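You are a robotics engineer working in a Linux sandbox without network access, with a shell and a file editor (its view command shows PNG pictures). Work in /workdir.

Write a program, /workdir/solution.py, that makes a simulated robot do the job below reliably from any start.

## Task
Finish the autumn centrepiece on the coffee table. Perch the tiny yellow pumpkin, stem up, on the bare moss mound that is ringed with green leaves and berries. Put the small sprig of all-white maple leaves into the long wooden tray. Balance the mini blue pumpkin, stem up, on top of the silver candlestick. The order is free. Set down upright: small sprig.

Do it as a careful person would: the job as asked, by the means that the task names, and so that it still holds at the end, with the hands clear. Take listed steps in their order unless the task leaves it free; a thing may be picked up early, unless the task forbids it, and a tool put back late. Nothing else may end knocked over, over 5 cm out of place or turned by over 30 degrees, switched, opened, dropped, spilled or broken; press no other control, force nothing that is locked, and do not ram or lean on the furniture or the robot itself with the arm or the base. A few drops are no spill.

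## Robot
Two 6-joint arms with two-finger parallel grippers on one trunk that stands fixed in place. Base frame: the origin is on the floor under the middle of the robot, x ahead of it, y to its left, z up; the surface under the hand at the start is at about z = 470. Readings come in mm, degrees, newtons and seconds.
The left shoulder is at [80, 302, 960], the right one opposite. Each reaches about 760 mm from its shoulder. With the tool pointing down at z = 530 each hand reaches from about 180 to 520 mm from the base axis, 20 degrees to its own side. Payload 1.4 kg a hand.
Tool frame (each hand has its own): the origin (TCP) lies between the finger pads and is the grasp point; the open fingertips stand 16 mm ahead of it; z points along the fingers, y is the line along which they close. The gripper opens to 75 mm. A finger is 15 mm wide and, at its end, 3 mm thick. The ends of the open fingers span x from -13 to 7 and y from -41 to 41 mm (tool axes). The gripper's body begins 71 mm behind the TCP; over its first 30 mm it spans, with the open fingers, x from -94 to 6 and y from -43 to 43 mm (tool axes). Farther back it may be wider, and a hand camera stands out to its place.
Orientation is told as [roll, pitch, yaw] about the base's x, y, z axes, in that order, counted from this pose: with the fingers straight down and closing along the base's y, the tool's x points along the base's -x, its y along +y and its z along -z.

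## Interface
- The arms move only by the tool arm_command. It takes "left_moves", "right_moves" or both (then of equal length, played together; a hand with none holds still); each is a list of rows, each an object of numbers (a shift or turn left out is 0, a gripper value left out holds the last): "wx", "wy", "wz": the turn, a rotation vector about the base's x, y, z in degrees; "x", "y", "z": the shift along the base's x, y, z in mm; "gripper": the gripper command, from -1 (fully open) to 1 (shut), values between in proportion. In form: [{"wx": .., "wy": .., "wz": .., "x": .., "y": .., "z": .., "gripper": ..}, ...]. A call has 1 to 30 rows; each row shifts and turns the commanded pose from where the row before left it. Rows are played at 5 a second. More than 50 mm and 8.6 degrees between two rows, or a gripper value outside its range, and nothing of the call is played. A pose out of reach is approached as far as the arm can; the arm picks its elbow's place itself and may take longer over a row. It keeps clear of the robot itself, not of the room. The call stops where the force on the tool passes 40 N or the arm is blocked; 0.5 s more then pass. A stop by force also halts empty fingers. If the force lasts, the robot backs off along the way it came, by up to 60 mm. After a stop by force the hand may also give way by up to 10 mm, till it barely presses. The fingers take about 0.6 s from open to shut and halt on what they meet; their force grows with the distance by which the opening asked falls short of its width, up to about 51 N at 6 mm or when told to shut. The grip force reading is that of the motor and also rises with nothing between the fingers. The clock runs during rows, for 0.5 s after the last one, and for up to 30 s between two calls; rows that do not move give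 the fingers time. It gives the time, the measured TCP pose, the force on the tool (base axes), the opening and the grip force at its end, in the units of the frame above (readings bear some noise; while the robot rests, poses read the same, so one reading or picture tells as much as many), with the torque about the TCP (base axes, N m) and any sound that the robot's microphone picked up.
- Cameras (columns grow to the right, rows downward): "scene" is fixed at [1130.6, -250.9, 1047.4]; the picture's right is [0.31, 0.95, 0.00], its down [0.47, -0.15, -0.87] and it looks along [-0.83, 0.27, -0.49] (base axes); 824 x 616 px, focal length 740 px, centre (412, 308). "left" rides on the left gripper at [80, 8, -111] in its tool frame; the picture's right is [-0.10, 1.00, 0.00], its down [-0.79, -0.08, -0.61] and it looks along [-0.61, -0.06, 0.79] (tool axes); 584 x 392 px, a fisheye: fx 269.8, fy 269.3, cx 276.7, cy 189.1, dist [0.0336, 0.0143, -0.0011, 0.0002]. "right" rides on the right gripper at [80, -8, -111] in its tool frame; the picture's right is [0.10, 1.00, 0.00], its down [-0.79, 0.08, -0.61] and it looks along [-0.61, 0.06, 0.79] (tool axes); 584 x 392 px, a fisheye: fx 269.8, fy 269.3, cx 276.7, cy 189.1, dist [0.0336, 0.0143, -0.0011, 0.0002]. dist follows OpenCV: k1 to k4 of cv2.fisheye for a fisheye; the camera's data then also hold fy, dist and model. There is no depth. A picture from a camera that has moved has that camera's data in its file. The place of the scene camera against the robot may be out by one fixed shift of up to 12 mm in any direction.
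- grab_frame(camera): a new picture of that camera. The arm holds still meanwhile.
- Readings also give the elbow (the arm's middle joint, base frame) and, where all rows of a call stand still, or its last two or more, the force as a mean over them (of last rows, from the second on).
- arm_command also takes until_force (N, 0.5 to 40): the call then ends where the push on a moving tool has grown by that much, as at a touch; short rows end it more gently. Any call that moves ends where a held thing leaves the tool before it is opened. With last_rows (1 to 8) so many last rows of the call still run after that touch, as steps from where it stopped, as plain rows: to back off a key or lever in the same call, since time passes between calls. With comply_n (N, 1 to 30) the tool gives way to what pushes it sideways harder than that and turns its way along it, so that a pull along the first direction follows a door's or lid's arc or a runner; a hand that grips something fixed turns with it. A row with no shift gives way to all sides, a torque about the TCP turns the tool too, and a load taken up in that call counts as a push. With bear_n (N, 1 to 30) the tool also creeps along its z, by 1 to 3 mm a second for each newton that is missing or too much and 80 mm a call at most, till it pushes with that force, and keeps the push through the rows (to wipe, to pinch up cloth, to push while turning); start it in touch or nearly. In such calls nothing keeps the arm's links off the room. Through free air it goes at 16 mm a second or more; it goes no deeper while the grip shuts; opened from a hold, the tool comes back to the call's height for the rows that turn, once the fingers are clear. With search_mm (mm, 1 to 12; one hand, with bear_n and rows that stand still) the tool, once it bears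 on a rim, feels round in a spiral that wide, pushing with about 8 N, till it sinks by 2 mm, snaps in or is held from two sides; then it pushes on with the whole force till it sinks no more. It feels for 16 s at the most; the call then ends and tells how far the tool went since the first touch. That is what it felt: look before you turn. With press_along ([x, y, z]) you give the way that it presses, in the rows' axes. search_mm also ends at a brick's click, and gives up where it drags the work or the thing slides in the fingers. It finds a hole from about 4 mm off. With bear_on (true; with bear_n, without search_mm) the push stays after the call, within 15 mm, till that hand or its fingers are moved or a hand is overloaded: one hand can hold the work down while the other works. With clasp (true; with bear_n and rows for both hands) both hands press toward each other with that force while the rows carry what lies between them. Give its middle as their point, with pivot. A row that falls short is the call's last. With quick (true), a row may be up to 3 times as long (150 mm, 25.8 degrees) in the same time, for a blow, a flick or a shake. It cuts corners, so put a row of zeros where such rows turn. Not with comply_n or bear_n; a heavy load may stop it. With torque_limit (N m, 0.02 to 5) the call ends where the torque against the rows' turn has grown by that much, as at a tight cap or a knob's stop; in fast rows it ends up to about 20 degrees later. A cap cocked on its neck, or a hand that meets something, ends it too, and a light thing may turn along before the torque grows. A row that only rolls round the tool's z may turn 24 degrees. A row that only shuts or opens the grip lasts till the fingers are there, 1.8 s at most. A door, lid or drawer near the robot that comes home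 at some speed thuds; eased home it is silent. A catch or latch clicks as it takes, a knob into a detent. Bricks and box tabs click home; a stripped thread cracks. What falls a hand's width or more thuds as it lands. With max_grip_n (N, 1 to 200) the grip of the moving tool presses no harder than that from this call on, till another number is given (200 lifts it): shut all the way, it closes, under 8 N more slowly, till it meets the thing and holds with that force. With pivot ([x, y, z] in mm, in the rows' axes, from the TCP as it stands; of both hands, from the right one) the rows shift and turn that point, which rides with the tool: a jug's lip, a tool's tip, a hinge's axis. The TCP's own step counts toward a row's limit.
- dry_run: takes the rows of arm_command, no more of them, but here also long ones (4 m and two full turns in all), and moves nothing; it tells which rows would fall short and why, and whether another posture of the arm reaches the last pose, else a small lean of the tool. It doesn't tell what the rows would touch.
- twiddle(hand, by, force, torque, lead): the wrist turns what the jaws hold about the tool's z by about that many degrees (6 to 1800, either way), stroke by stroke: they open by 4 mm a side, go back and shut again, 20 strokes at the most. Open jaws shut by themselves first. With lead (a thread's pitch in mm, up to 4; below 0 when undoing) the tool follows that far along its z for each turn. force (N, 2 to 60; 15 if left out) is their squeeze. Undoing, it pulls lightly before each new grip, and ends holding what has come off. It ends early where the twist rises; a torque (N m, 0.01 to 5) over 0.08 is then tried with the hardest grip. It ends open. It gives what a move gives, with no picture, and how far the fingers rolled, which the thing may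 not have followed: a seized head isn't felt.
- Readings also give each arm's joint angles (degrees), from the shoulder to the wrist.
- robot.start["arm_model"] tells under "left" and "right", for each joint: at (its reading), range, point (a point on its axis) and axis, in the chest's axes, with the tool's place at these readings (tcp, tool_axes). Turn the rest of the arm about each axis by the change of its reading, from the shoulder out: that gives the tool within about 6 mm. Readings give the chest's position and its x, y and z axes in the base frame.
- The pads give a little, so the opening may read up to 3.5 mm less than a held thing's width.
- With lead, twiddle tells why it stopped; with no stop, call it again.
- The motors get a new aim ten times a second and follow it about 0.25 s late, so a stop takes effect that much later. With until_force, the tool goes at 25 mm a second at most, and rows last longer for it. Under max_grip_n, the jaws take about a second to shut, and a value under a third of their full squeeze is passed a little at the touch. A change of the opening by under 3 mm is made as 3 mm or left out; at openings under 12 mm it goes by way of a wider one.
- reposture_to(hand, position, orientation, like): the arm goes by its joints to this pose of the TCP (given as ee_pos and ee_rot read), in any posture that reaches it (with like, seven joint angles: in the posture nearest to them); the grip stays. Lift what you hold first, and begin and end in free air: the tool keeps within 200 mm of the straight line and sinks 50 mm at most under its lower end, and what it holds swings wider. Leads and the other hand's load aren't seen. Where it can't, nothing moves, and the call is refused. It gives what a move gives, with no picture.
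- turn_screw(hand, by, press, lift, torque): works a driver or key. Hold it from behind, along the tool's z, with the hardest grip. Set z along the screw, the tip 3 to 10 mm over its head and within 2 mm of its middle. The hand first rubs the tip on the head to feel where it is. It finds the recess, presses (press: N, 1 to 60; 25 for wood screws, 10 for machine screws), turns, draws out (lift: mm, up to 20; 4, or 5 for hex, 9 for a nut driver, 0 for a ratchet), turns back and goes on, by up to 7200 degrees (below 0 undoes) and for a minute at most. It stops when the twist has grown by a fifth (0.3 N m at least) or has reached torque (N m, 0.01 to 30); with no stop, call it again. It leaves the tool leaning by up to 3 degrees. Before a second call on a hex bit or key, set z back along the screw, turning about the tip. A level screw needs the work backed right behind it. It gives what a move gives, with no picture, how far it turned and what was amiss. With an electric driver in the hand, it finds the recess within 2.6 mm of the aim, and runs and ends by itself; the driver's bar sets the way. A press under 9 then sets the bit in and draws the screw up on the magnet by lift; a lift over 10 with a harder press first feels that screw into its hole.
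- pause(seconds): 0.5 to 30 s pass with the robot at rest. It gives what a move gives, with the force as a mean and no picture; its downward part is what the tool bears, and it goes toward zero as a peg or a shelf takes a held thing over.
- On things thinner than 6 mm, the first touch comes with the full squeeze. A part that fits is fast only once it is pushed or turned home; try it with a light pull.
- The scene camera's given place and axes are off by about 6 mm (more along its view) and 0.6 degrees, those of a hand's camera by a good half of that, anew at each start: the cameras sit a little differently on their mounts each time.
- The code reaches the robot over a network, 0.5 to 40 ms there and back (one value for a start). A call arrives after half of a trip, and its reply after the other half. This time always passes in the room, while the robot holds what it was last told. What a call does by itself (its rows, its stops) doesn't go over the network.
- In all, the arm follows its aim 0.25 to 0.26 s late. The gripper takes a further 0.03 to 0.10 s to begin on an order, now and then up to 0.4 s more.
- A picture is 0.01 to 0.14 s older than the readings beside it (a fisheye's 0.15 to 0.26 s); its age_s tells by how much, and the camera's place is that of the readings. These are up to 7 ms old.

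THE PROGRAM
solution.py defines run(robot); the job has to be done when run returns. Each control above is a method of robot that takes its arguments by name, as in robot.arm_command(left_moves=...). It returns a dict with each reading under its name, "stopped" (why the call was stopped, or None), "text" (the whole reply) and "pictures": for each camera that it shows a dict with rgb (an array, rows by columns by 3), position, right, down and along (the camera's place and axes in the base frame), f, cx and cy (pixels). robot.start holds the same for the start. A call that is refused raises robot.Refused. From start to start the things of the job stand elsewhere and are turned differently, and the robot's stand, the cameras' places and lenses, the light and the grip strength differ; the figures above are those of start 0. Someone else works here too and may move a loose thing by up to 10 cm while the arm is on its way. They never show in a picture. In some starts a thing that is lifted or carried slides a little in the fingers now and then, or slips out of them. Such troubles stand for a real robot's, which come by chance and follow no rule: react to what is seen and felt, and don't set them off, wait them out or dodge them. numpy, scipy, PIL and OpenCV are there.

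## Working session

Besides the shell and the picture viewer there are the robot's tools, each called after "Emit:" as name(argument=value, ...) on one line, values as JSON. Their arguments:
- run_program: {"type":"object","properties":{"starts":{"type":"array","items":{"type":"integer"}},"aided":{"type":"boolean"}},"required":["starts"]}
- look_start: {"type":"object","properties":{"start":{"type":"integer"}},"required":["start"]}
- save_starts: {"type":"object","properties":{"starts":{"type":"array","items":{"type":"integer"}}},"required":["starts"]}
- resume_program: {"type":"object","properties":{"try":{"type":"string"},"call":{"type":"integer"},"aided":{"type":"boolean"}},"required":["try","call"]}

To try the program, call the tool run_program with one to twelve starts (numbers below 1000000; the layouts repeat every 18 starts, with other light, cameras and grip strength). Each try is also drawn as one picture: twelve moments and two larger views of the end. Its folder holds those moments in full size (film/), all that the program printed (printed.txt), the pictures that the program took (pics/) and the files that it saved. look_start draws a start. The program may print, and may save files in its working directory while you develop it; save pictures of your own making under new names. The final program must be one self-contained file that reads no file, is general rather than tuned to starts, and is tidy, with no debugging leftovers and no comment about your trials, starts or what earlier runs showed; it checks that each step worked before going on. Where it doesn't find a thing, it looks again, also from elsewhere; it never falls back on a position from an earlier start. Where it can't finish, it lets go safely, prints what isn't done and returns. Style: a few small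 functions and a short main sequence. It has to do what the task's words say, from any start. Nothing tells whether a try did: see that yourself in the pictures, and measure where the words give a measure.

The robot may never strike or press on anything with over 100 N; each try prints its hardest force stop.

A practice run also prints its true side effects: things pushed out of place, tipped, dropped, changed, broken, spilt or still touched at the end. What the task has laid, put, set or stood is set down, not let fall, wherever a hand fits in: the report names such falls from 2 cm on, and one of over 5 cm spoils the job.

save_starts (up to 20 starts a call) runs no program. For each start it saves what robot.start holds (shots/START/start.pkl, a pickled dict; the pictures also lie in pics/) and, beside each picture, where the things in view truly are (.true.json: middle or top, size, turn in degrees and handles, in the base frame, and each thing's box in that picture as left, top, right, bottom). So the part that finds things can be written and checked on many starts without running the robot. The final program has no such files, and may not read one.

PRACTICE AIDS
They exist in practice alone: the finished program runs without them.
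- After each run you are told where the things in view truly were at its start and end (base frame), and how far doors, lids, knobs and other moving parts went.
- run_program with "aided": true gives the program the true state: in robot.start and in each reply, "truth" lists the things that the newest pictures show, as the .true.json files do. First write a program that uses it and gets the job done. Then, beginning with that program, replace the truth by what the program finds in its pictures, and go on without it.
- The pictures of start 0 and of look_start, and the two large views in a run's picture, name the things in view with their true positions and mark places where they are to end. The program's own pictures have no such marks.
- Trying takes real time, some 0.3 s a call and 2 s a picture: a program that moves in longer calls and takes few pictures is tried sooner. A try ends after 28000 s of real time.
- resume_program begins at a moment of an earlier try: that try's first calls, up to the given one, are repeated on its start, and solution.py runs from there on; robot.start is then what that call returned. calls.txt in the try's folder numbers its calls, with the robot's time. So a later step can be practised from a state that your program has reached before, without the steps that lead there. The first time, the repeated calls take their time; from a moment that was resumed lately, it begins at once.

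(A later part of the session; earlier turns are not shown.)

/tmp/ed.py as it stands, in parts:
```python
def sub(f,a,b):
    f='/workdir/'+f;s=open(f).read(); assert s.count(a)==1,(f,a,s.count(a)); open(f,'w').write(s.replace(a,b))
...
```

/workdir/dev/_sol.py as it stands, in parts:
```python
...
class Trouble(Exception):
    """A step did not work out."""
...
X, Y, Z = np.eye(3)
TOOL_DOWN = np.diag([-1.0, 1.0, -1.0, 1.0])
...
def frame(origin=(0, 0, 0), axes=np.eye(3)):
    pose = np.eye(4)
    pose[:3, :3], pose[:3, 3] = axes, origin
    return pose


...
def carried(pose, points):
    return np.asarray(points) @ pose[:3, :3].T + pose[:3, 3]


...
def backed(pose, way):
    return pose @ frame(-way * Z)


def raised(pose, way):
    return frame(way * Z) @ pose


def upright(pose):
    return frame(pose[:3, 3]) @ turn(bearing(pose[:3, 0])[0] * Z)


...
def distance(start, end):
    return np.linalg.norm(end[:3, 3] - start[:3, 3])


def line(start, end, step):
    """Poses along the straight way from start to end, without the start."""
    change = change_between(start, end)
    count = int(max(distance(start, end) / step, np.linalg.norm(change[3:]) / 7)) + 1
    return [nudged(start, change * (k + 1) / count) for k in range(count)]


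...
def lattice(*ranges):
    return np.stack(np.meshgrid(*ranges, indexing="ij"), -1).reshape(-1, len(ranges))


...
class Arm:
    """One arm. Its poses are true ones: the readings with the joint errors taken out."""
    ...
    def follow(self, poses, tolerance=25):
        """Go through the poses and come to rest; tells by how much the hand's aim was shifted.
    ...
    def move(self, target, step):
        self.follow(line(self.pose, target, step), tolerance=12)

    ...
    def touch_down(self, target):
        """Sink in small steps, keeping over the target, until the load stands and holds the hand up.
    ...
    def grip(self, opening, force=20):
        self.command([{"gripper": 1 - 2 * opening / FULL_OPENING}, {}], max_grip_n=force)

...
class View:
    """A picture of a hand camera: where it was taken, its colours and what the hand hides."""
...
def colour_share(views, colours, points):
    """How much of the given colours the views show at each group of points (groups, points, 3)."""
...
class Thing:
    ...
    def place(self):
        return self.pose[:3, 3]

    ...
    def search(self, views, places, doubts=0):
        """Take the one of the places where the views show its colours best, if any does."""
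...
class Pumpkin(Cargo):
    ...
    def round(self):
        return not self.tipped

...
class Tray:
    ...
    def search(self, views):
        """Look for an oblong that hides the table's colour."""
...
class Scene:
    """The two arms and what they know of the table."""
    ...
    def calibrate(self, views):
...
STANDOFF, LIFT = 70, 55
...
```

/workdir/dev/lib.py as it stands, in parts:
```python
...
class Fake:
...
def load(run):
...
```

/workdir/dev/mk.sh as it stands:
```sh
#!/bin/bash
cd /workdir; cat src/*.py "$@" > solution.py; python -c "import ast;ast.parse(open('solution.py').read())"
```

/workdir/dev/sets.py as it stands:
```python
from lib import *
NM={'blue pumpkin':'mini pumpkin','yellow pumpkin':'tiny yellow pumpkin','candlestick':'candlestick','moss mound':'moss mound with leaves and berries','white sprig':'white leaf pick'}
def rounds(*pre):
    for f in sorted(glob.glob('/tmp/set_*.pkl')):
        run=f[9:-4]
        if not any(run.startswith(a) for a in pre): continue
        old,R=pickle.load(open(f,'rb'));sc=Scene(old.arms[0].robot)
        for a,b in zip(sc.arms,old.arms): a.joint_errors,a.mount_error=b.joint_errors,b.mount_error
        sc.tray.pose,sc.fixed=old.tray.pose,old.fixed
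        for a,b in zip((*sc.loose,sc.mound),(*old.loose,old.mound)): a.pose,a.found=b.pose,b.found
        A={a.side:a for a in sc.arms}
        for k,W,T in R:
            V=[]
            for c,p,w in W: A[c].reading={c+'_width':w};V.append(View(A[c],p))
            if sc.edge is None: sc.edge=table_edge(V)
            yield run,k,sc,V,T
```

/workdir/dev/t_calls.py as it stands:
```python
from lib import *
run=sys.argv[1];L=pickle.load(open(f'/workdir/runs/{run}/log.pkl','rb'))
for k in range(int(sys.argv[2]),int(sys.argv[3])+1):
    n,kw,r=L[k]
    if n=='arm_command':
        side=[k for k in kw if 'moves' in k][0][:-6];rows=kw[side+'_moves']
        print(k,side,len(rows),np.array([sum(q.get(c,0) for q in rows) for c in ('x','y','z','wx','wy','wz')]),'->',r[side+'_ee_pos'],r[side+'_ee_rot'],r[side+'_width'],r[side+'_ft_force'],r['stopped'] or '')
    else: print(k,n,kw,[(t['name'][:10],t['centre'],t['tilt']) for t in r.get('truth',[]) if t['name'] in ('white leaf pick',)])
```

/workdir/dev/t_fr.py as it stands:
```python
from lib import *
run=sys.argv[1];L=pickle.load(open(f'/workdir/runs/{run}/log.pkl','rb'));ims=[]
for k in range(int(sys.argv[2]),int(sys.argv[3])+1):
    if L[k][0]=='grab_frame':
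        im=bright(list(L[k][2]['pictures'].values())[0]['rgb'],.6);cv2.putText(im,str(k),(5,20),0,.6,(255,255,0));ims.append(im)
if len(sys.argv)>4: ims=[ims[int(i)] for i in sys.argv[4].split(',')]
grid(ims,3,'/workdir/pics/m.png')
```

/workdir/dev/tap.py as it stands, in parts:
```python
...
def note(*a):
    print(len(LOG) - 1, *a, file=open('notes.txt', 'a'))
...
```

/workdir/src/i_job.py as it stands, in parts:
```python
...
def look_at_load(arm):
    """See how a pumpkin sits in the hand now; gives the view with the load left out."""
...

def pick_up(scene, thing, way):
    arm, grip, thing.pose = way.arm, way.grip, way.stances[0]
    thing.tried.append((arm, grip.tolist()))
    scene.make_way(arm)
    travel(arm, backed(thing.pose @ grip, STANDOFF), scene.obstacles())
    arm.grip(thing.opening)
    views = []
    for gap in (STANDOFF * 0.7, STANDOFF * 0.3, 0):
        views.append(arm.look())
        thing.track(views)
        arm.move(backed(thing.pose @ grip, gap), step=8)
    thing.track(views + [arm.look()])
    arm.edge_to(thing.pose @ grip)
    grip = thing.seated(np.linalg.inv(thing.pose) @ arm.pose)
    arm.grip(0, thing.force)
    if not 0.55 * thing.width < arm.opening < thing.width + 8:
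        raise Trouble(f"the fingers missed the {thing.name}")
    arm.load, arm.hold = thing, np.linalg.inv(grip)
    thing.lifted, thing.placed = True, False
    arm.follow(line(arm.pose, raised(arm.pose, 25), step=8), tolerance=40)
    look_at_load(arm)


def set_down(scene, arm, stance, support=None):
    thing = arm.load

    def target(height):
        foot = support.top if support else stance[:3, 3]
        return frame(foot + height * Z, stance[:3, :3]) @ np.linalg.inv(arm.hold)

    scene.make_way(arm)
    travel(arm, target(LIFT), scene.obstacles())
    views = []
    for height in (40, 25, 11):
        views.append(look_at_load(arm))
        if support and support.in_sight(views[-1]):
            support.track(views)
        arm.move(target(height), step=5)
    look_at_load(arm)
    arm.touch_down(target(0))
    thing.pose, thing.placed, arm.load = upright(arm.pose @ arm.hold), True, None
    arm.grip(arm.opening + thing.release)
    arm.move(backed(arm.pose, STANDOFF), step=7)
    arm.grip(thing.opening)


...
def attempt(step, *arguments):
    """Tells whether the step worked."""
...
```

View /workdir/pics/m.png

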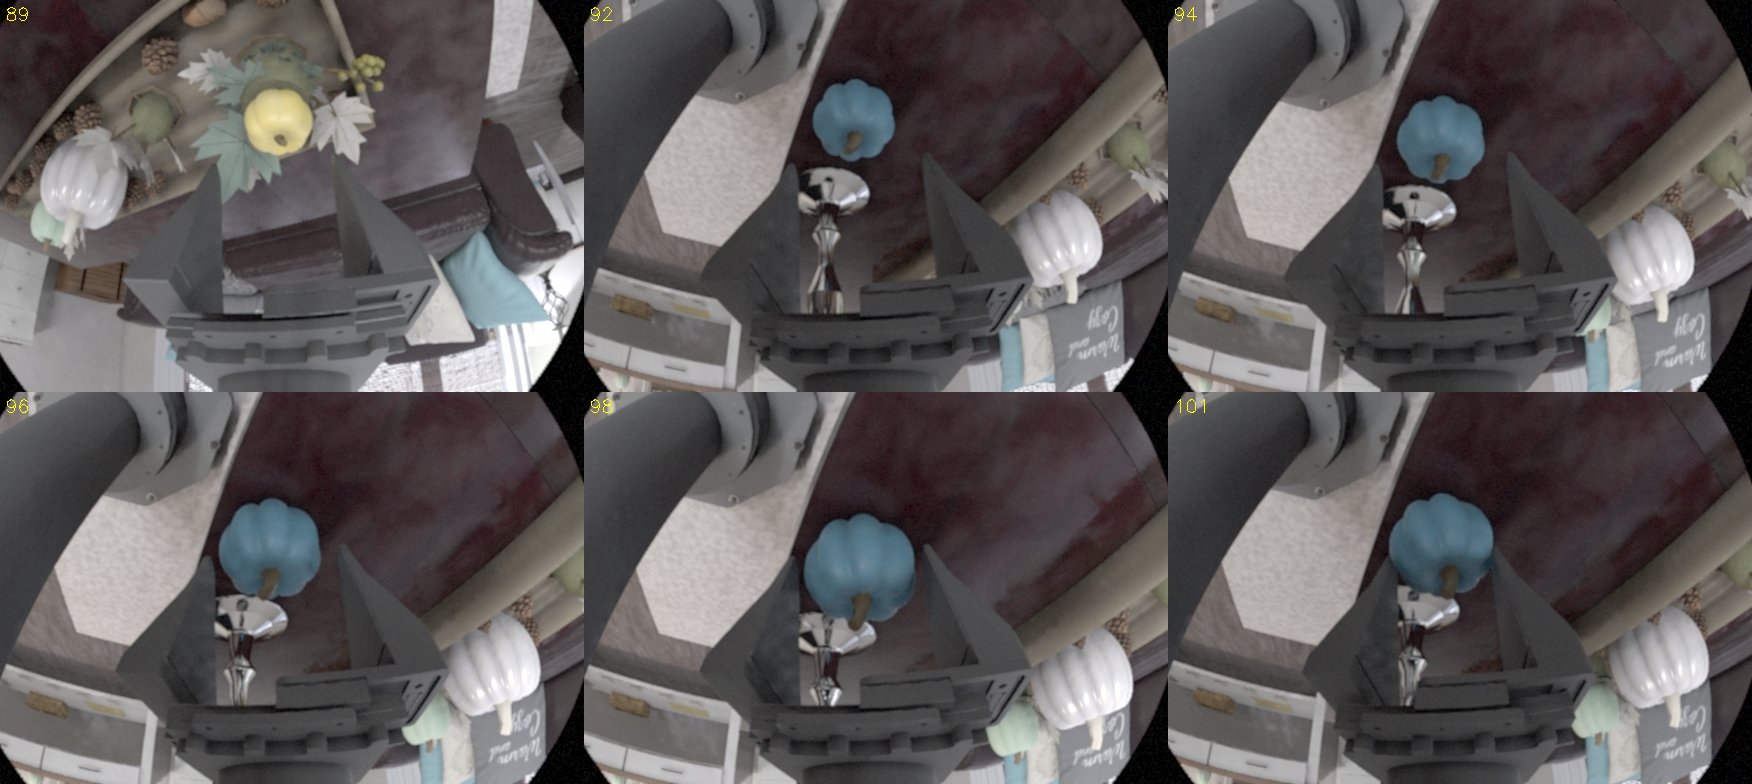

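```bash
cd /workdir/dev && cat t_slide2.py | head -30; python - <<'E'
import glob,pickle,numpy as np,re,os
np.set_printoptions(precision=1,suppress=True,linewidth=200)
n=0
for f in sorted(glob.glob('/workdir/runs/*/poses.pkl')):
    run=f.split('/')[-2]
    try:
        P=pickle.load(open(f,'rb'))
    except Exception as e: continue
    notes=open(f.replace('poses.pkl','notes.txt')).read().split('\n')
    W={}
    for l in notes:
        m=re.match(r'(\d+)\s+track (blue|yellow) pumpkin.* w ([\d.]+)',l)
        if m: W[int(m[1]),m[2]]=float(m[3])
    seqs=[];cur=None
    for k,name,pose,hand,cam,free in P:
        if 'pumpkin' not in name: continue
        c=name.split()[0];w=W.get((k,c))
        if w is None: continue
        held=w<(59.5 if c=='blue' else 52.5)
        mid=(np.linalg.inv(hand)@pose@np.array([0,0,22.5 if c=='blue' else 19.5,1]))[:3]
        if held:
            if cur is None or cur[0]!=c: cur=(c,[]);seqs.append(cur)
            cur[1].append((k,round(float(mid[2]),1),w))
        else: cur=None
    for c,s in seqs:
        n+=1
        z=np.array([q[1] for q in s]);z0=4 if c=='blue' else 8
        if z.max()-z0>3.5 or np.ptp(z)>3: print(run,c,s)
print(n)
E
```

```text
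import re,sys,os,numpy as np
vec=lambda s:np.array(s.split(),float)
for r in [r for r in sorted(os.listdir('/workdir/runs')) if any(r.startswith(a) for a in sys.argv[1:])]:
    o={'yellow':[],'blue':[]};W={'yellow':[],'blue':[]};x=''
    for l in open(f'/workdir/runs/{r}/notes.txt'):
        m=re.search(r'^(\d+) +track (\w+) .*moved \[(.*?)\].* w ([\d.]+)',l)
        if m and m[2] in o and float(m[4])<{'yellow':53,'blue':61}[m[2]]: o[m[2]].append(int(round(vec(m[3])[2])));W[m[2]].append(float(m[4]))
        m=re.search(r'sank .*foot \[(.*?)\]',l)
        if m: x+=f' {vec(m[1])[2]:.0f}'
        m=re.search(r'^(\d+) +track white .*moved \[(.*?)\]',l)
        if m: s=vec(m[2]).round()
    print(r[4:],*[f'{o[k]} w{np.ptp(W[k]):.1f}' for k in o if W[k]],'foot',x,'sprig last',s)Traceback (most recent call last):
  File "<stdin>", line 9, in <module>
FileNotFoundError: [Errno 2] No such file or directory: '/workdir/runs/002_start1/notes.txt'
```

```bash
cd /workdir/dev && cat > t_slide3.py <<'E'
import glob,pickle,numpy as np,re,os,sys
np.set_printoptions(precision=1,suppress=True,linewidth=200)
n=0;Z={'blue':[],'yellow':[]}
for f in sorted(glob.glob('/workdir/runs/*/poses.pkl')):
    run=f.split('/')[-2]
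    if run<sys.argv[1] or not os.path.exists(f.replace('poses.pkl','notes.txt')): continue
    P=pickle.load(open(f,'rb'))
    notes=open(f.replace('poses.pkl','notes.txt')).read().split('\n')
    W={}
    for l in notes:
        m=re.match(r'(\d+)\s+track (blue|yellow) pumpkin.* w ([\d.]+)',l)
        if m: W[int(m[1]),m[2]]=float(m[3])
    seqs=[];cur=None
    for k,name,pose,hand,cam,free in P:
        if 'pumpkin' not in name: continue
        c=name.split()[0];w=W.get((k,c))
        if w is None: continue
        held=w<(59.5 if c=='blue' else 52.5)
        mid=(np.linalg.inv(hand)@pose@np.array([0,0,22.5 if c=='blue' else 19.5,1]))[:3]
        if held:
            if cur is None or cur[0]!=c: cur=(c,[]);seqs.append(cur)
            cur[1].append((k,round(float(mid[2]),1),w))
        else: cur=None
    for c,s in seqs:
        n+=1
        z=np.array([q[1] for q in s]);z0=4 if c=='blue' else 8;Z[c].append(z[0])
        if z.max()-z0>3.5 or np.ptp(z)>3: print(run,c,s[0][0],[q[1] for q in s],[q[2] for q in s])
print(n,{c:np.percentile(z,[0,10,50,90,100]) for c,z in Z.items()})
E
python t_slide3.py 010; grep -h "slipped" ../runs/*/printed.txt | sort | uniq -c; grep -l "slipped" ../runs/*/printed.txt
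```

```text
010_start3 yellow 92 [6.7, 2.4, 0.9, 0.3] [48.8, 48.4, 48.4, 48.4]
012_start1 blue 115 [6.6, 8.9, 8.3, 8.1] [55.6, 55.6, 55.6, 55.6]
012_start2 blue 110 [7.0, 7.3, 7.7, 7.5] [57.8, 57.8, 57.8, 57.8]
014_start11 blue 147 [7.5, 7.9, 7.8, 7.9, 8.1] [58.3, 58.3, 58.3, 58.3, 58.3]
014_start12 blue 133 [7.5, 8.2, 8.4, 7.9, 7.4] [58.0, 58.0, 58.0, 58.0, 58.0]
014_start14 yellow 107 [3.4, 14.6, 15.9, 16.5, 16.0] [48.4, 48.0, 48.0, 48.0, 48.0]
014_start15 yellow 75 [3.8, 9.7, 18.2, 20.3, 20.4] [49.8, 49.7, 49.7, 49.7, 49.7]
014_start15 blue 110 [8.4, 9.1, 8.5, 8.3, 8.4] [58.6, 58.5, 58.5, 58.5, 58.5]
014_start16 blue 107 [7.9, 7.8, 7.8, 7.4, 8.0] [55.3, 55.3, 55.3, 55.3, 55.3]
016_start73 yellow 153 [8.9, 5.0, 5.0, 5.2, 5.6] [49.8, 49.8, 49.8, 49.8, 49.8]
016_start84 yellow 143 [8.2, 12.0, 11.9, 11.8, 11.7] [48.8, 48.4, 48.4, 48.4, 48.4]
025_start2023 blue 102 [3.1, 5.8, 10.1, 10.1, 10.6] [57.5, 56.3, 56.3, 56.3, 56.3]
027_start2032 blue 254 [-2.7, -2.5, -2.9, -4.6, -6.7] [55.4, 55.4, 55.4, 55.4, 55.4]
028_start2037 blue 401 [3.9, -1.1, -1.4, -1.3, -1.2] [55.2, 55.0, 55.0, 55.0, 55.0]
035_start3616 blue 107 [7.1, 4.1, 3.9, 3.4, 3.4] [56.4, 55.6, 55.6, 55.6, 55.6]
035_start3617 blue 101 [24.4] [54.2]
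299 {'blue': array([-2.7,  1.1,  2.9,  6. , 24.4]), 'yellow': array([ 3.4,  5.5,  7.6,  9.1, 10.5])}
     23 Trouble: the blue pumpkin slipped out of the fingers.
     27 Trouble: the white sprig slipped out of the fingers.
     18 Trouble: the yellow pumpkin slipped out of the fingers.
../runs/016_start73/printed.txt
../runs/016_start76/printed.txt
../runs/016_start78/printed.txt
../runs/016_start79/printed.txt
../runs/016_start84/printed.txt
../runs/017_start9099/printed.txt
../runs/018_start114/printed.txt
../runs/018_start120/printed.txt
../runs/019_start109/printed.txt
../runs/019_start110/printed.txt
../runs/019_start114/printed.txt
../runs/019_start120/printed.txt
../runs/020_start113/printed.txt
../runs/020_start117/printed.txt
../runs/020_start118/printed.txt
../runs/020_start121/printed.txt
../runs/020_start123/printed.txt
../runs/020_start125/printed.txt
../runs/027_start2032/printed.txt
../runs/027_start2034/printed.txt
../runs/027_start2035/printed.txt
../runs/027_start2036/printed.txt
../runs/028_start2035/printed.txt
../runs/028_start2037/printed.txt
../runs/028_start2038/printed.txt
../runs/028_start2039/printed.txt
../runs/029_start2036/printed.txt
../runs/029_start2039/printed.txt
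../runs/029_start2040/printed.txt
../runs/029_start2041/printed.txt
../runs/035_start3617/printed.txt
```

```bash
cd /workdir/dev && for s in 3609 3610 3613 3615; do echo $s; grep -m1 "white sprig True" ../runs/035_start$s/notes.txt; grep -B2 "TROUBLE pick_up" ../runs/035_start$s/notes.txt | cut -c1-200; done; echo; ls ../runs/017_start9099; cat ../runs/017_start9099/printed.txt | head; grep -B8 -m1 "slipped" ../runs/017_start9099/notes.txt | cut -c1-200; cat t_tc.py; sed -n 1,40p lib.py
```

```text
3609
26    white sprig True [410.1 177.7 468.5] 0.80
26 > pick_up white sprig
31   track white sprig [410.1 177.7 468.5] moved [0. 0. 0.] m 0.00 err [-66.9  61.7  -1.5] tilt 0 w 45.0
31 TROUBLE pick_up the white sprig is not where it should be
3610
26    white sprig True [332.  154.6 470.2] 0.84
26 > pick_up white sprig
31   track white sprig [332.  154.6 470.2] moved [0. 0. 0.] m 0.00 err [ 67.  -56.    0.2] tilt 0 w 44.0
31 TROUBLE pick_up the white sprig is not where it should be
3613
26    white sprig True [365.3  45.4 469. ] 0.83
26 > pick_up white sprig
31   track white sprig [365.3  45.4 469. ] moved [0. 0. 0.] m 0.00 err [-68.6  44.1  -1. ] tilt 0 w 44.9
31 TROUBLE pick_up the white sprig is not where it should be
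3615
26    white sprig True [436.8 249.6 469.6] 0.75
26 > pick_up white sprig
29   track white sprig [436.8 249.6 469.6] moved [0. 0. 0.] m 0.00 err [ 51.3 -27.4  -0.4] tilt 0 w 45.1
29 TROUBLE pick_up the white sprig is not where it should be

calls.txt
film
film.png
log.pkl
notes.txt
pics
poses.pkl
printed.txt
solution.py
Trouble: the white sprig slipped out of the fingers.
Trouble: the fingers missed the white sprig.
Trouble: the white sprig was not found.
Trouble: the fingers missed the white sprig.
Trouble: the fingers missed the white sprig.
Trouble: the white sprig was not found.
Trouble: the fingers missed the white sprig.
Trouble: the fingers missed the white sprig.
Trouble: the white sprig was not found.
Not done: the white sprig is not in the tray.
26 > pick_up white sprig right
31   track white sprig [415.  176.2 472.2] moved [2.3 2.7 3.1] sc 0.60 m 0.72 w 45.0
33   track white sprig [414.8 174.3 474.4] moved [-0.2 -1.9  2.2] sc 0.61 m 0.88 w 45.0
35   track white sprig [414.6 173.8 475.1] moved [-0.1 -0.5  0.7] sc 0.51 m 0.76 w 45.0
37   track white sprig [414.8 174.1 474.8] moved [ 0.2  0.3 -0.3] sc 0.56 m 0.75 w 45.0
42 > set_down right
43 STOPPED stopped in row 15 (right hand): the held thing left the tool; the commanded pose is now the measured one
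43 SOUND ['heard: thud']
43 TROUBLE set_down the white sprig slipped out of the fingers
from sets import *
import re
part=int(sys.argv[1]);R=[]
runs=[r for r in sorted(os.listdir('/workdir/runs')) if r[:3] in('014','015','016','027','029','034') and os.path.exists(f'/workdir/runs/{r}/poses.pkl')]
for run in runs[part::2]:
    L=pickle.load(open(f'/workdir/runs/{run}/log.pkl','rb'));P=pickle.load(open(f'/workdir/runs/{run}/poses.pkl','rb'))
    N={(int(m[1]),m[2]):(np.array(m[4].split(),float),float(m[5]),float(m[3])) for m in re.finditer(r'^(\d+) +track (\w+(?: \w+)?) \[.* m ([\d.]+) err \[(.*?)\] tilt (\d+)',open(f'/workdir/runs/{run}/notes.txt').read(),re.M)}
    sc=Scene(Fake(L[0][2]));A={a.side:a for a in sc.arms};TH={t.name:t for t in(*sc.loose,sc.mound)}
    fr=[i for i in range(len(L)) if L[i][0]=='grab_frame'][:12]
    sc.calibrate([View(A[L[i][1]['camera']],L[i][2]['pictures'][L[i][1]['camera']]) for i in fr])
    for k,name,pose,hand,cam,free in P:
        if L[k][0]!='grab_frame': continue
        c=L[k][1]['camera'];v=View(A[c],L[k][2]['pictures'][c]);v.camera=cam;v.free=np.unpackbits(free)[:392*584].reshape(392,584);t=TH[name];t.pose=pose
        here=colour_share([v],t.colours,carried(pose,t.inside));sh=lattice(np.arange(-40,41,4),np.arange(-40,41,4),[0])
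        best=colour_share([v],t.colours,carried(pose,sh)[:,None]+t.inside@pose[:3,:3].T).max()
        e=N.get((k,name));w=[x for n,_,x in L[:k] if n!='grab_frame'][-1][c+'_width']
        R.append((run,k,name,here,best,w,e))
pickle.dump(R,open(f'/tmp/tc{part}.pkl','wb'))
import glob,pickle,sys,time
src=''.join(open(f).read() for f in sorted(glob.glob('/workdir/src/*.py')))
import os
if open('/workdir/dev/_sol.py').read()!=src:
    open(f'/tmp/_sol{os.getpid()}','w').write(src);os.system(f'cp /tmp/_sol{os.getpid()} /workdir/dev/_s{os.getpid()}; mv /workdir/dev/_s{os.getpid()} /workdir/dev/_sol.py')
from _sol import *
import _sol
from cam import bright,draw,grid
np.set_printoptions(precision=1,suppress=True,linewidth=200)
class Fake:
    def __init__(s,start): s.start=start
def dots(im,uv,col=(255,0,0),r=1):
    for u in uv:
        if np.isfinite(u).all() and abs(u).max()<3000: cv2.circle(im,tuple(np.round(u*16).astype(int)),int(r*16),col,-1,cv2.LINE_AA,4)
from kin import truth
def load(run):
    L=pickle.load(open(f'/workdir/runs/{run}/log.pkl','rb'));st=L[0][2];rb=Fake(st)
    arms={h:Arm(rb,h) for h in('left','right')};V=[];tr=[]
    for h in arms: V.append(View(arms[h],st['pictures'][h]))
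    for n,kw,r in L[1:]:
        if n=='arm_command':
            for h in arms:
                if h+'_moves' in kw: arms[h].reading=r
        if n=='grab_frame' and kw['camera'] in arms:
            v=View(arms[kw['camera']],r['pictures'][kw['camera']]);v.truth={t['name']:t for t in r.get('truth',[])};v.width=v.arm.opening;V.append(v)
    return list(arms.values()),V,L
```

```bash
cd /workdir/dev && cat > t_slide4.py <<'E'
from lib import *
for run in sorted(os.listdir('/workdir/runs')):
    if run[:3] not in ('012','014','015','016','033','034','035') or not os.path.exists(f'/workdir/runs/{run}/log.pkl'): continue
    L=pickle.load(open(f'/workdir/runs/{run}/log.pkl','rb'));last=L[0][2];seq=[];prev=None
    for k,(n,kw,r) in enumerate(L):
        if n=='arm_command': last=r
        if n=='grab_frame':
            c=kw['camera'];t={t['name']:t for t in r.get('truth',[])}.get('white leaf pick')
            if not t or c=='scene': continue
            H=frame(last[c+'_ee_pos'],Rotation.from_euler('xyz',last[c+'_ee_rot'],degrees=True).as_matrix())@TOOL_DOWN
            p=carried(np.linalg.inv(H),t['centre'])
            if last[c+'_width']<5:
                seq.append((k,(p-prev).round().tolist(),t['tilt']))
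            else: prev=p
    m=max([np.linalg.norm(s[1]) for s in seq] or [0])
    if m>9: print(run,[(s[1],s[2]) for s in seq][:6])
E
python t_slide4.py | cut -c1-250
```

```text
012_start1 [([2.0, -5.0, -0.0], 2), ([5.0, -8.0, -4.0], 2), ([6.0, -10.0, -4.0], 2), ([5.0, -9.0, -5.0], 2)]
012_start6 [([-1.0, -3.0, -3.0], 1), ([10.0, -6.0, -3.0], 9), ([11.0, -8.0, -2.0], 8), ([11.0, -6.0, -2.0], 8), ([2.0, -4.0, -1.0], 1), ([4.0, -3.0, -2.0], 2)]
014_start12 [([1.0, 4.0, -2.0], 3), ([1.0, 11.0, -5.0], 3), ([-1.0, 10.0, -5.0], 2), ([0.0, 11.0, -4.0], 2), ([0.0, 12.0, -5.0], 2)]
014_start15 [([1.0, -5.0, -0.0], 2), ([1.0, -8.0, -2.0], 2), ([1.0, -7.0, -1.0], 2), ([1.0, -8.0, -1.0], 2), ([1.0, -9.0, -1.0], 2)]
014_start5 [([2.0, -3.0, 3.0], 3), ([8.0, -3.0, -2.0], 3), ([7.0, -3.0, -2.0], 2), ([7.0, -4.0, -2.0], 2), ([8.0, -4.0, -2.0], 2)]
015_start54 [([1.0, 3.0, 1.0], 2), ([1.0, -10.0, -0.0], 2), ([2.0, -10.0, 0.0], 2), ([2.0, -9.0, 1.0], 2), ([2.0, -9.0, -0.0], 2)]
015_start65 [([2.0, -3.0, -1.0], 2), ([8.0, -1.0, -2.0], 1), ([8.0, -2.0, -1.0], 1), ([9.0, -1.0, -1.0], 2), ([8.0, -2.0, -1.0], 2)]
015_start69 [([2.0, -4.0, -1.0], 2), ([1.0, -7.0, -2.0], 2), ([2.0, -8.0, -3.0], 2), ([3.0, -9.0, -3.0], 2), ([1.0, -8.0, -3.0], 2)]
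016_start78 [([-4.0, -6.0, -3.0], 1), ([1.0, -4.0, 1.0], 2), ([1.0, -11.0, 0.0], 2), ([3.0, -12.0, 1.0], 3), ([3.0, -12.0, 1.0], 3), ([3.0, -12.0, 1.0], 3)]
016_start84 [([1.0, 3.0, -0.0], 3), ([113.0, 301.0, 226.0], 107), ([8.0, 37.0, 215.0], 107), ([204.0, -126.0, 189.0], 107), ([260.0, 53.0, 120.0], 107), ([370.0, 58.0, 59.0], 107)]
033_start300006 [([-0.0, 3.0, 0.0], 1), ([2.0, -12.0, 12.0], 1), ([2.0, -13.0, 13.0], 1), ([2.0, -12.0, 13.0], 1), ([2.0, -13.0, 13.0], 1)]
034_start300006 [([1.0, 4.0, 0.0], 1), ([-15.0, -6.0, 7.0], 1), ([-15.0, -7.0, 6.0], 1), ([-14.0, -7.0, 6.0], 1), ([-14.0, -7.0, 6.0], 1)]
034_start3600 [([1.0, -1.0, -1.0], 1), ([-1.0, -14.0, 9.0], 1), ([-1.0, -14.0, 9.0], 2), ([-2.0, -15.0, 9.0], 2), ([-2.0, -14.0, 9.0], 2)]
034_start3601 [([4.0, -8.0, 4.0], 2), ([9.0, -13.0, -1.0], 2), ([8.0, -12.0, -1.0], 3), ([9.0, -12.0, -1.0], 3), ([9.0, -11.0, -1.0], 3)]
034_start3607 [([0.0, -3.0, -1.0], 1), ([2.0, -6.0, -6.0], 2), ([3.0, -7.0, -6.0], 2), ([3.0, -7.0, -5.0], 2), ([3.0, -7.0, -5.0], 2)]
034_start3608 [([3.0, 3.0, -1.0], 2), ([2.0, 6.0, -8.0], 2), ([0.0, 5.0, -8.0], 2), ([1.0, 6.0, -8.0], 2), ([1.0, 6.0, -9.0], 1)]
035_start3610 [([-10.0, 7.0, 5.0], 22), ([-14.0, 18.0, -2.0], 5), ([-14.0, 16.0, -2.0], 6), ([-14.0, 18.0, -2.0], 5), ([-14.0, 17.0, -2.0], 5)]
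035_start3611 [([5.0, -2.0, -0.0], 1), ([9.0, 0.0, -0.0], 1), ([9.0, -2.0, -0.0], 1), ([9.0, -1.0, -0.0], 1), ([9.0, -2.0, 0.0], 1)]
035_start3612 [([1.0, 4.0, -1.0], 2), ([1.0, 11.0, -3.0], 2), ([0.0, 11.0, -3.0], 1), ([0.0, 11.0, -3.0], 1), ([1.0, 12.0, -3.0], 2)]
035_start3613 [([-1.0, -0.0, -0.0], 1), ([-6.0, 7.0, -3.0], 2), ([-6.0, 7.0, -2.0], 2), ([-6.0, 8.0, -2.0], 1), ([-7.0, 7.0, -2.0], 2)]
035_start3617 [([2.0, -3.0, -0.0], 1), ([3.0, -1.0, 0.0], 1), ([2.0, -0.0, -0.0], 1), ([2.0, -1.0, 0.0], 2), ([3.0, -1.0, -0.0], 1), ([146.0, -748.0, -22.0], 0)]
```

```bash
cd /workdir/dev && awk '$1>=56 && $1<=100' ../runs/035_start3610/notes.txt | cut -c1-200 | head -24; python t_calls.py 035_start3610 62 84 | cut -c1-230; python t_fr.py 035_start3610 62 84 0,3,4,5,7,8
```

```text
59 > understand
59    white sprig True [260.4 208.5 474.1] 0.72
59    yellow pumpkin True [355.1 282.8 469.9] 0.99
59    blue pumpkin True [ 340.2 -105.1  470.6] 0.93
59    candlestick True [ 347.1 -282.5  469.9] 0.89
59    moss mound True [615.2 212.3 474.3] 0.77
59   tray [608.9 -65.1 469.3] [array([-0.5, -0. ,  0.3,  1.7,  1.4,  0.9]), array([ 0.3, -0.1,  1.1, -1.3, -1.9, -2. ])]
59    planned white sprig right [28] cost 54 direct  13.2s
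59 > pick_up white sprig
64   track white sprig [263.3 205.1 475.7] moved [ 2.9 -3.4  1.6] m 0.70 err [-1.7 -5.6  5.7] tilt 0 w 44.0
66   track white sprig [264.  204.2 476.5] moved [ 0.7 -0.9  0.8] m 0.81 err [-1.  -6.5  6.5] tilt 0 w 44.0
68   track white sprig [263.2 204.3 476.8] moved [-0.8  0.2  0.3] m 0.76 err [-1.8 -6.3  6.8] tilt 0 w 44.0
70   track white sprig [262.1 204.1 478.3] moved [-1.1 -0.3  1.6] m 0.52 err [-2.9 -6.6  8.3] tilt 0 w 44.0
72    off by 5.2 {'tolerance': 12} 1
76    off by 6.2 {'tolerance': 40} 4
77    planned white sprig right [] cost 1 direct  0.2s
77 > set_down right
79    off by 6.8 {} 40
86 > touch_down right
93   sank [-1.1 -0.  -8.  -0.2  0.4  0.2] foot [ 604.5 -311.5  481. ] [6.0, 1.7, -1.1] [  3.3  83.2  49.7  15.3 -13.5 -12.6]
95    off by 7.0 {'tolerance': 12} 10
97   track white sprig [ 622.6 -309.2  477.4] moved [18.1  2.3 -3.6] m 0.50 err [-8.4  1.5 -0.6] tilt 0 w 44.2
97    planned yellow pumpkin left [4] cost 11 direct  0.2s
97 > pick_up yellow pumpkin
62 right 10 [-115.   100.4  -58.2    2.8   -0.    18.7] -> [245.9, 145.6, 643.2] [6.7, -15.2, 82.3] 44.0 [-2.5, -6.4, 3.9] 
63 right 2 [0 0 0 0 0 0] -> [245.5, 145.9, 643.4] [6.7, -15.2, 82.3] 44.0 [-2.9, -3.9, 2.6] 
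64 grab_frame {'camera': 'right'} [('white leaf', [263.0, 205.0, 530.0], 0)]
65 right 4 [  6.6   2.5 -19.3   0.4   0.   -0.2] -> [250.9, 149.7, 623.3] [6.5, -15.7, 82.2] 44.0 [-3.1, -4.5, 3.1] 
66 grab_frame {'camera': 'right'} [('white leaf', [263.0, 205.0, 530.0], 0)]
67 right 5 [ -2.6   4.8 -26.   -0.3   0.5  -0. ] -> [251.2, 156.7, 598.1] [6.9, -16.0, 82.3] 44.0 [-3.0, -5.2, 2.9] 
68 grab_frame {'camera': 'right'} [('white leaf', [263.0, 205.0, 530.0], 0)]
69 right 4 [ -3.4   4.8 -20.1  -0.5  -0.3  -0.2] -> [249.0, 162.2, 577.7] [7.0, -15.5, 82.4] 44.0 [-3.9, -10.6, 5.3] 
70 grab_frame {'camera': 'right'} [('white leaf', [263.0, 205.0, 530.0], 0)]
71 right 2 [ 1.8  4.6  8.3  0.8 -0.5 -0.1] -> [247.5, 162.5, 576.3] [6.8, -15.5, 82.1] 44.0 [1.6, 2.1, -2.9] 
72 right 2 [ 0.7 -1.   1.8  0.1 -0.   0.1] -> [245.9, 157.9, 575.1] [6.9, -15.3, 82.0] 44.0 [1.8, 5.1, -3.4] 
73 right 3 [ 1.9  2.7  4.2  0.4 -0.2  0.1] -> [246.6, 158.5, 577.2] [6.9, -15.1, 82.0] 44.0 [-0.4, -1.0, -2.4] 
74 right 2 [ 0.5  0.8  1.1  0.2 -0.   0.1] -> [248.6, 161.2, 580.0] [6.7, -15.8, 82.3] 44.0 [2.2, 4.3, -3.5] 
75 right 2 [0 0 0 0 0 0] -> [254.1, 163.5, 587.2] [5.7, -16.1, 82.1] 3.1 [3.0, 3.2, -1.8] 
76 right 5 [-0.5 -1.2 26.1 -0.2  0.1  0. ] -> [251.5, 161.4, 606.9] [6.1, -15.8, 82.2] 1.3 [-0.2, -1.3, 0.4] 
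77 grab_frame {'camera': 'right'} [('white leaf', [261.0, 216.0, 558.0], 22)]
78 right 30 [ 308.7 -423.2  163.3  -10.8  -13.8  -67.5] -> [555.2, -255.0, 771.0] [-12.1, -15.4, 20.6] 1.1 [7.1, 0.0, -1.1] 
79 right 11 [  -0.6  -57.9 -149.    -1.8    0.2   -7.1] -> [556.8, -315.5, 633.0] [-14.1, -15.6, 13.7] 1.1 [-9.8, 0.1, 4.3] 
80 grab_frame {'camera': 'right'} [('white leaf', [614.0, -312.0, 593.0], 5)]
81 right 5 [  6.6   1.5 -16.7  -0.8  -0.3   0.2] -> [565.3, -313.4, 615.4] [-14.5, -16.4, 14.0] 1.1 [-4.9, -0.5, 2.2] 
82 grab_frame {'camera': 'right'} [('white leaf', [624.0, -312.0, 577.0], 6)]
83 right 4 [ -2.   -2.9 -14.2  -0.6   0.6  -0.3] -> [562.8, -315.9, 600.8] [-15.1, -15.5, 13.8] 1.1 [-7.2, -0.7, 3.6] 
84 grab_frame {'camera': 'right'} [('white leaf', [621.0, -314.0, 561.0], 5)]Traceback (most recent call last):
  File "/workdir/dev/t_fr.py", line 6, in <module>
    if len(sys.argv)>4: ims=[ims[int(i)] for i in sys.argv[4].split(',')]
                             ~~~^^^^^^^^
IndexError: list index out of range
```

View /workdir/pics/m.png

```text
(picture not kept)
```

```bash
cd /workdir && cat > /tmp/e1.py <<'E'
from ed import *
sub('src/i_job.py','''def pick_up(scene, thing, way):
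''','''def let_go(arm, target):
    """Lower the load until it stands, then open the fingers and draw them off."""
    thing = arm.load
    arm.touch_down(target)
    thing.pose, thing.placed, arm.load = upright(arm.pose @ arm.hold), True, None
    arm.grip(arm.opening + thing.release)
    arm.move(backed(arm.pose, STANDOFF), step=7)
    arm.grip(thing.opening)


def lift(arm):
    """Raise the load a little. If it has slid toward the fingertips, it is not safe to carry and is put back."""
    thing, stance, hold = arm.load, arm.pose @ arm.hold, arm.hold
    arm.follow(line(arm.pose, raised(arm.pose, 25), step=8), tolerance=40)
    if not attempt(look_at_load, arm) or (arm.hold - hold)[2, 3] > 6:
        let_go(arm, stance @ np.linalg.inv(arm.hold))
        raise Trouble(f"the {thing.name} slid in the fingers and was put back")


def pick_up(scene, thing, way):
''')
sub('src/i_job.py','''    arm.follow(line(arm.pose, raised(arm.pose, 25), step=8), tolerance=40)
    look_at_load(arm)


def set_down(scene, arm, stance, support=None):
    thing = arm.load

    def target''','''    lift(arm)


def set_down(scene, arm, stance, support=None):
    def target''')
sub('src/i_job.py','''    arm.touch_down(target(0))
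    thing.pose, thing.placed, arm.load = upright(arm.pose @ arm.hold), True, None
    arm.grip(arm.opening + thing.release)
    arm.move(backed(arm.pose, STANDOFF), step=7)
    arm.grip(thing.opening)
''','''    let_go(arm, target(0))
''')
E
PYTHONPATH=/tmp python /tmp/e1.py && dev/mk.sh dev/tap.py && cd dev && cat > t_ts.py <<'E'
from sets import *
import re
part=int(sys.argv[1]);R=[]
runs=[r for r in sorted(os.listdir('/workdir/runs')) if r[:3] in('015','016','034','035') and os.path.exists(f'/workdir/runs/{r}/poses.pkl')]
for run in runs[part::2]:
    L=pickle.load(open(f'/workdir/runs/{run}/log.pkl','rb'));P=pickle.load(open(f'/workdir/runs/{run}/poses.pkl','rb'))
    N={}
    for l in open(f'/workdir/runs/{run}/notes.txt'):
        m=re.match(r'(\d+) +track (\w+(?: \w+)?) \[.*moved \[(.*?)\].* m ([\d.]+)(?: err \[(.*?)\])?',l)
        if m: N[int(m[1]),m[2]]=(np.array(m[3].split(),float),float(m[4]),np.array(m[5].split(),float) if m[5] else None)
    sc=Scene(Fake(L[0][2]));A={a.side:a for a in sc.arms};TH={t.name:t for t in(*sc.loose,sc.mound)}
    fr=[i for i in range(len(L)) if L[i][0]=='grab_frame'][:12]
    try: sc.calibrate([View(A[L[i][1]['camera']],L[i][2]['pictures'][L[i][1]['camera']]) for i in fr])
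    except Trouble: continue
    for k,name,pose,hand,cam,free in P:
        if L[k][0]!='grab_frame' or (k,name) not in N: continue
        c=L[k][1]['camera'];w=[x for n,_,x in L[:k] if n!='grab_frame'][-1][c+'_width']
        if 'pumpkin' in name and w<(59.5 if 'blue' in name else 52.5): continue
        v=View(A[c],L[k][2]['pictures'][c]);v.camera=cam;v.free=np.unpackbits(free)[:392*584].reshape(392,584);t=TH[name]
        moved,m,err=N[k,name];before=frame(-moved)@pose;t.pose=before
        sh=lattice(np.arange(-40,41,2),np.arange(-40,41,2),[0])
        ok=t.search([v],carried(before,sh),np.linalg.norm(sh,axis=1)/100)
        ins,out=(colour_share([v],t.colours,carried(pose,p)) for p in (t.inside,t.outside))
        R.append((run,k,name,ok,distance(before,t.pose),m,err,ins,out))
pickle.dump(R,open(f'/tmp/ts{part}.pkl','wb'))
E
nproc; (python t_ts.py 0 & python t_ts.py 1; wait) 2>&1 | tail -5; python - <<'E'
import pickle,numpy as np
np.set_printoptions(precision=2,suppress=True,linewidth=200)
R=sum((pickle.load(open(f'/tmp/ts{i}.pkl','rb')) for i in (0,1)),[])
for name in sorted({r[2] for r in R}):
    G=[r for r in R if r[2]==name and r[6] is not None and np.linalg.norm(r[6][:2])<20 and r[3]]
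    print(name,len(G),'search dist',np.percentile([r[4] for r in G],[50,90,99,100]),'score',np.percentile([r[7]-.7*r[8] for r in G],[0,1,10,50]))
for r in R:
    if r[6] is not None and np.linalg.norm(r[6][:2])>=20 and r[3]: print(r[0],r[1],r[2],'%.0f m %.2f'%(r[4],r[5]),r[6],'%.2f %.2f'%r[7:])
E
```

```text
2
blue pumpkin 197 search dist [ 4.47  8.   10.   10.2 ] score [0.43 0.46 0.5  0.54]
candlestick 99 search dist [ 4.47  8.94 17.15 20.4 ] score [0.2  0.22 0.39 0.58]
moss mound 104 search dist [2.   4.47 5.99 6.  ] score [0.74 0.74 0.76 0.8 ]
white sprig 183 search dist [ 8.   12.17 15.23 15.23] score [0.2  0.22 0.29 0.39]
yellow pumpkin 179 search dist [ 2.83  8.94 12.17 16.12] score [0.45 0.47 0.52 0.65]
015_start54 93 yellow pumpkin 11 m 0.82 [-23.5  10.7 -13.3] 0.91 0.33
015_start54 95 yellow pumpkin 0 m 0.90 [-20.9  11.7 -20.3] 0.87 0.36
015_start54 97 yellow pumpkin 0 m 0.78 [-20.5  10.9 -21. ] 0.85 0.36
015_start54 99 yellow pumpkin 4 m 0.88 [-21.7   9.6 -19.8] 0.88 0.38
034_start3608 29 white sprig 13 m 0.61 [ 0.4 48.   1.9] 0.58 0.38
034_start3608 31 white sprig 7 m 0.69 [-0.6 46.9  0.5] 0.58 0.37
034_start3608 33 white sprig 11 m 0.56 [-0.1 45.3  0.5] 0.56 0.39
034_start3608 35 white sprig 7 m 0.53 [ 3.4 33.8 12.6] 0.65 0.15
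```

Emit:
run_program(starts=[3617], aided=true)

```text
start 3617: the program ran to its end; ended at 254 s after 154 calls; force stops 0; side effects: none; picture: runs/036_start3617/film.png
truly, at the start (base frame, mm): tiny yellow pumpkin middle [296.0, 446.0, 494.0], turned 163.0 degrees; moss mound with leaves and berries middle [579.0, 396.0, 538.0], turned -90.0 degrees; white leaf pick middle [329.0, 314.0, 530.0], turned 7.0 degrees; mini pumpkin middle [277.0, 132.0, 500.0], turned 174.0 degrees; candlestick middle [297.0, 16.0, 540.0], turned 121.0 degrees; large acorn middle [500.0, 366.0, 491.0], turned 53.0 degrees; pine cone middle [511.0, 425.0, 502.0], turned 160.0 degrees; pine cone middle [512.0, 312.0, 502.0], turned -90.0 degrees; pine cone middle [501.0, 68.0, 497.0], turned -40.0 degrees; pine cone middle [512.0, 27.0, 502.0], turned 10.0 degrees; pine cone middle [515.0, 182.0, 502.0], turned -40.0 degrees; small mint pumpkin middle [579.0, -21.0, 567.0], turned -90.0 degrees; pine cone middle [502.0, 141.0, 499.0], turned -90.0 degrees; pine cone middle [515.0, -73.0, 502.0], turned 60.0 degrees; pearl pumpkin middle [569.0, 102.0, 548.0], turned -90.0 degrees; pine cone middle [656.0, 429.0, 502.0], turned 50.0 degrees
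truly, at the end (base frame, mm): tiny yellow pumpkin middle [585.0, 388.0, 568.0], turned 96.0 degrees; moss mound with leaves and berries middle [580.0, 396.0, 538.0], turned -90.0 degrees; white leaf pick middle [561.0, 244.0, 538.0], turned 0.0 degrees; centre tray top [581.0, 112.0, 478.0], turned -90.0 degrees; mini pumpkin middle [296.0, 13.0, 640.0], turned -176.0 degrees; candlestick middle [297.0, 16.0, 540.0], turned 121.0 degrees; pine cone middle [511.0, 425.0, 502.0], turned 160.0 degrees; large acorn middle [500.0, 366.0, 491.0], turned 53.0 degrees; pine cone middle [512.0, 312.0, 502.0], turned -90.0 degrees
```

```bash
cd /workdir && grep -A7 "pick_up blue" runs/036_start3617/notes.txt | cut -c1-160; cat > dev/slide.py <<'E'

_lift = lift
_SLID = set()
def lift(arm):
    thing = arm.load
    if isinstance(thing, Pumpkin) and thing.name not in _SLID:
        _SLID.add(thing.name)
        stance, hold = arm.pose @ arm.hold, arm.hold
        way = (9, 13, 17)[int(abs(thing.place[0])) % 3]
        arm.load = None
        arm.grip(thing.width + 8); arm.move(backed(arm.pose, way), step=4); arm.grip(0, thing.force)
        arm.load = thing
        note('INJECT slide', thing.name, way, arm.opening, (np.linalg.inv(arm.pose) @ stance - hold)[:3, 3])
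        _pose = Arm.pose
        arm.follow(line(arm.pose, raised(arm.pose, 10), step=8), tolerance=40)
        if not attempt(look_at_load, arm) or (arm.hold - hold)[2, 3] > 6:
            note('PUT BACK', (arm.hold - hold)[:3, 3])
            let_go(arm, stance @ np.linalg.inv(arm.hold))
            raise Trouble(f"the {thing.name} slid in the fingers and was put back")
        return
    _lift(arm)
E
dev/mk.sh dev/tap.py dev/slide.py
```

```text
91 > pick_up blue pumpkin
94   track blue pumpkin [273.7 131.6 472.3] moved [0.9 1.4 3. ] m 0.97 err [-3.3 -0.4  2.3] tilt 0 w 72.0
96   track blue pumpkin [273.2 131.9 472.5] moved [-0.4  0.4  0.2] m 0.88 err [-3.8 -0.1  2.5] tilt 0 w 72.0
98   track blue pumpkin [272.5 131.2 471.9] moved [-0.7 -0.7 -0.6] m 0.93 err [-4.5 -0.8  1.9] tilt 0 w 72.0
100   track blue pumpkin [272.5 131.2 471.5] moved [-0.1  0.  -0.3] m 0.80 err [-4.5 -0.8  1.5] tilt 0 w 72.0
103   track blue pumpkin [274.9 130.5 496.2] moved [ 0.2  0.1 -0.5] m 0.81 err [-3.1 -0.5  2.2] tilt 0 w 56.9
103    planned blue pumpkin left [] cost 0 direct  0.0s
103 > set_down candlestick left
```

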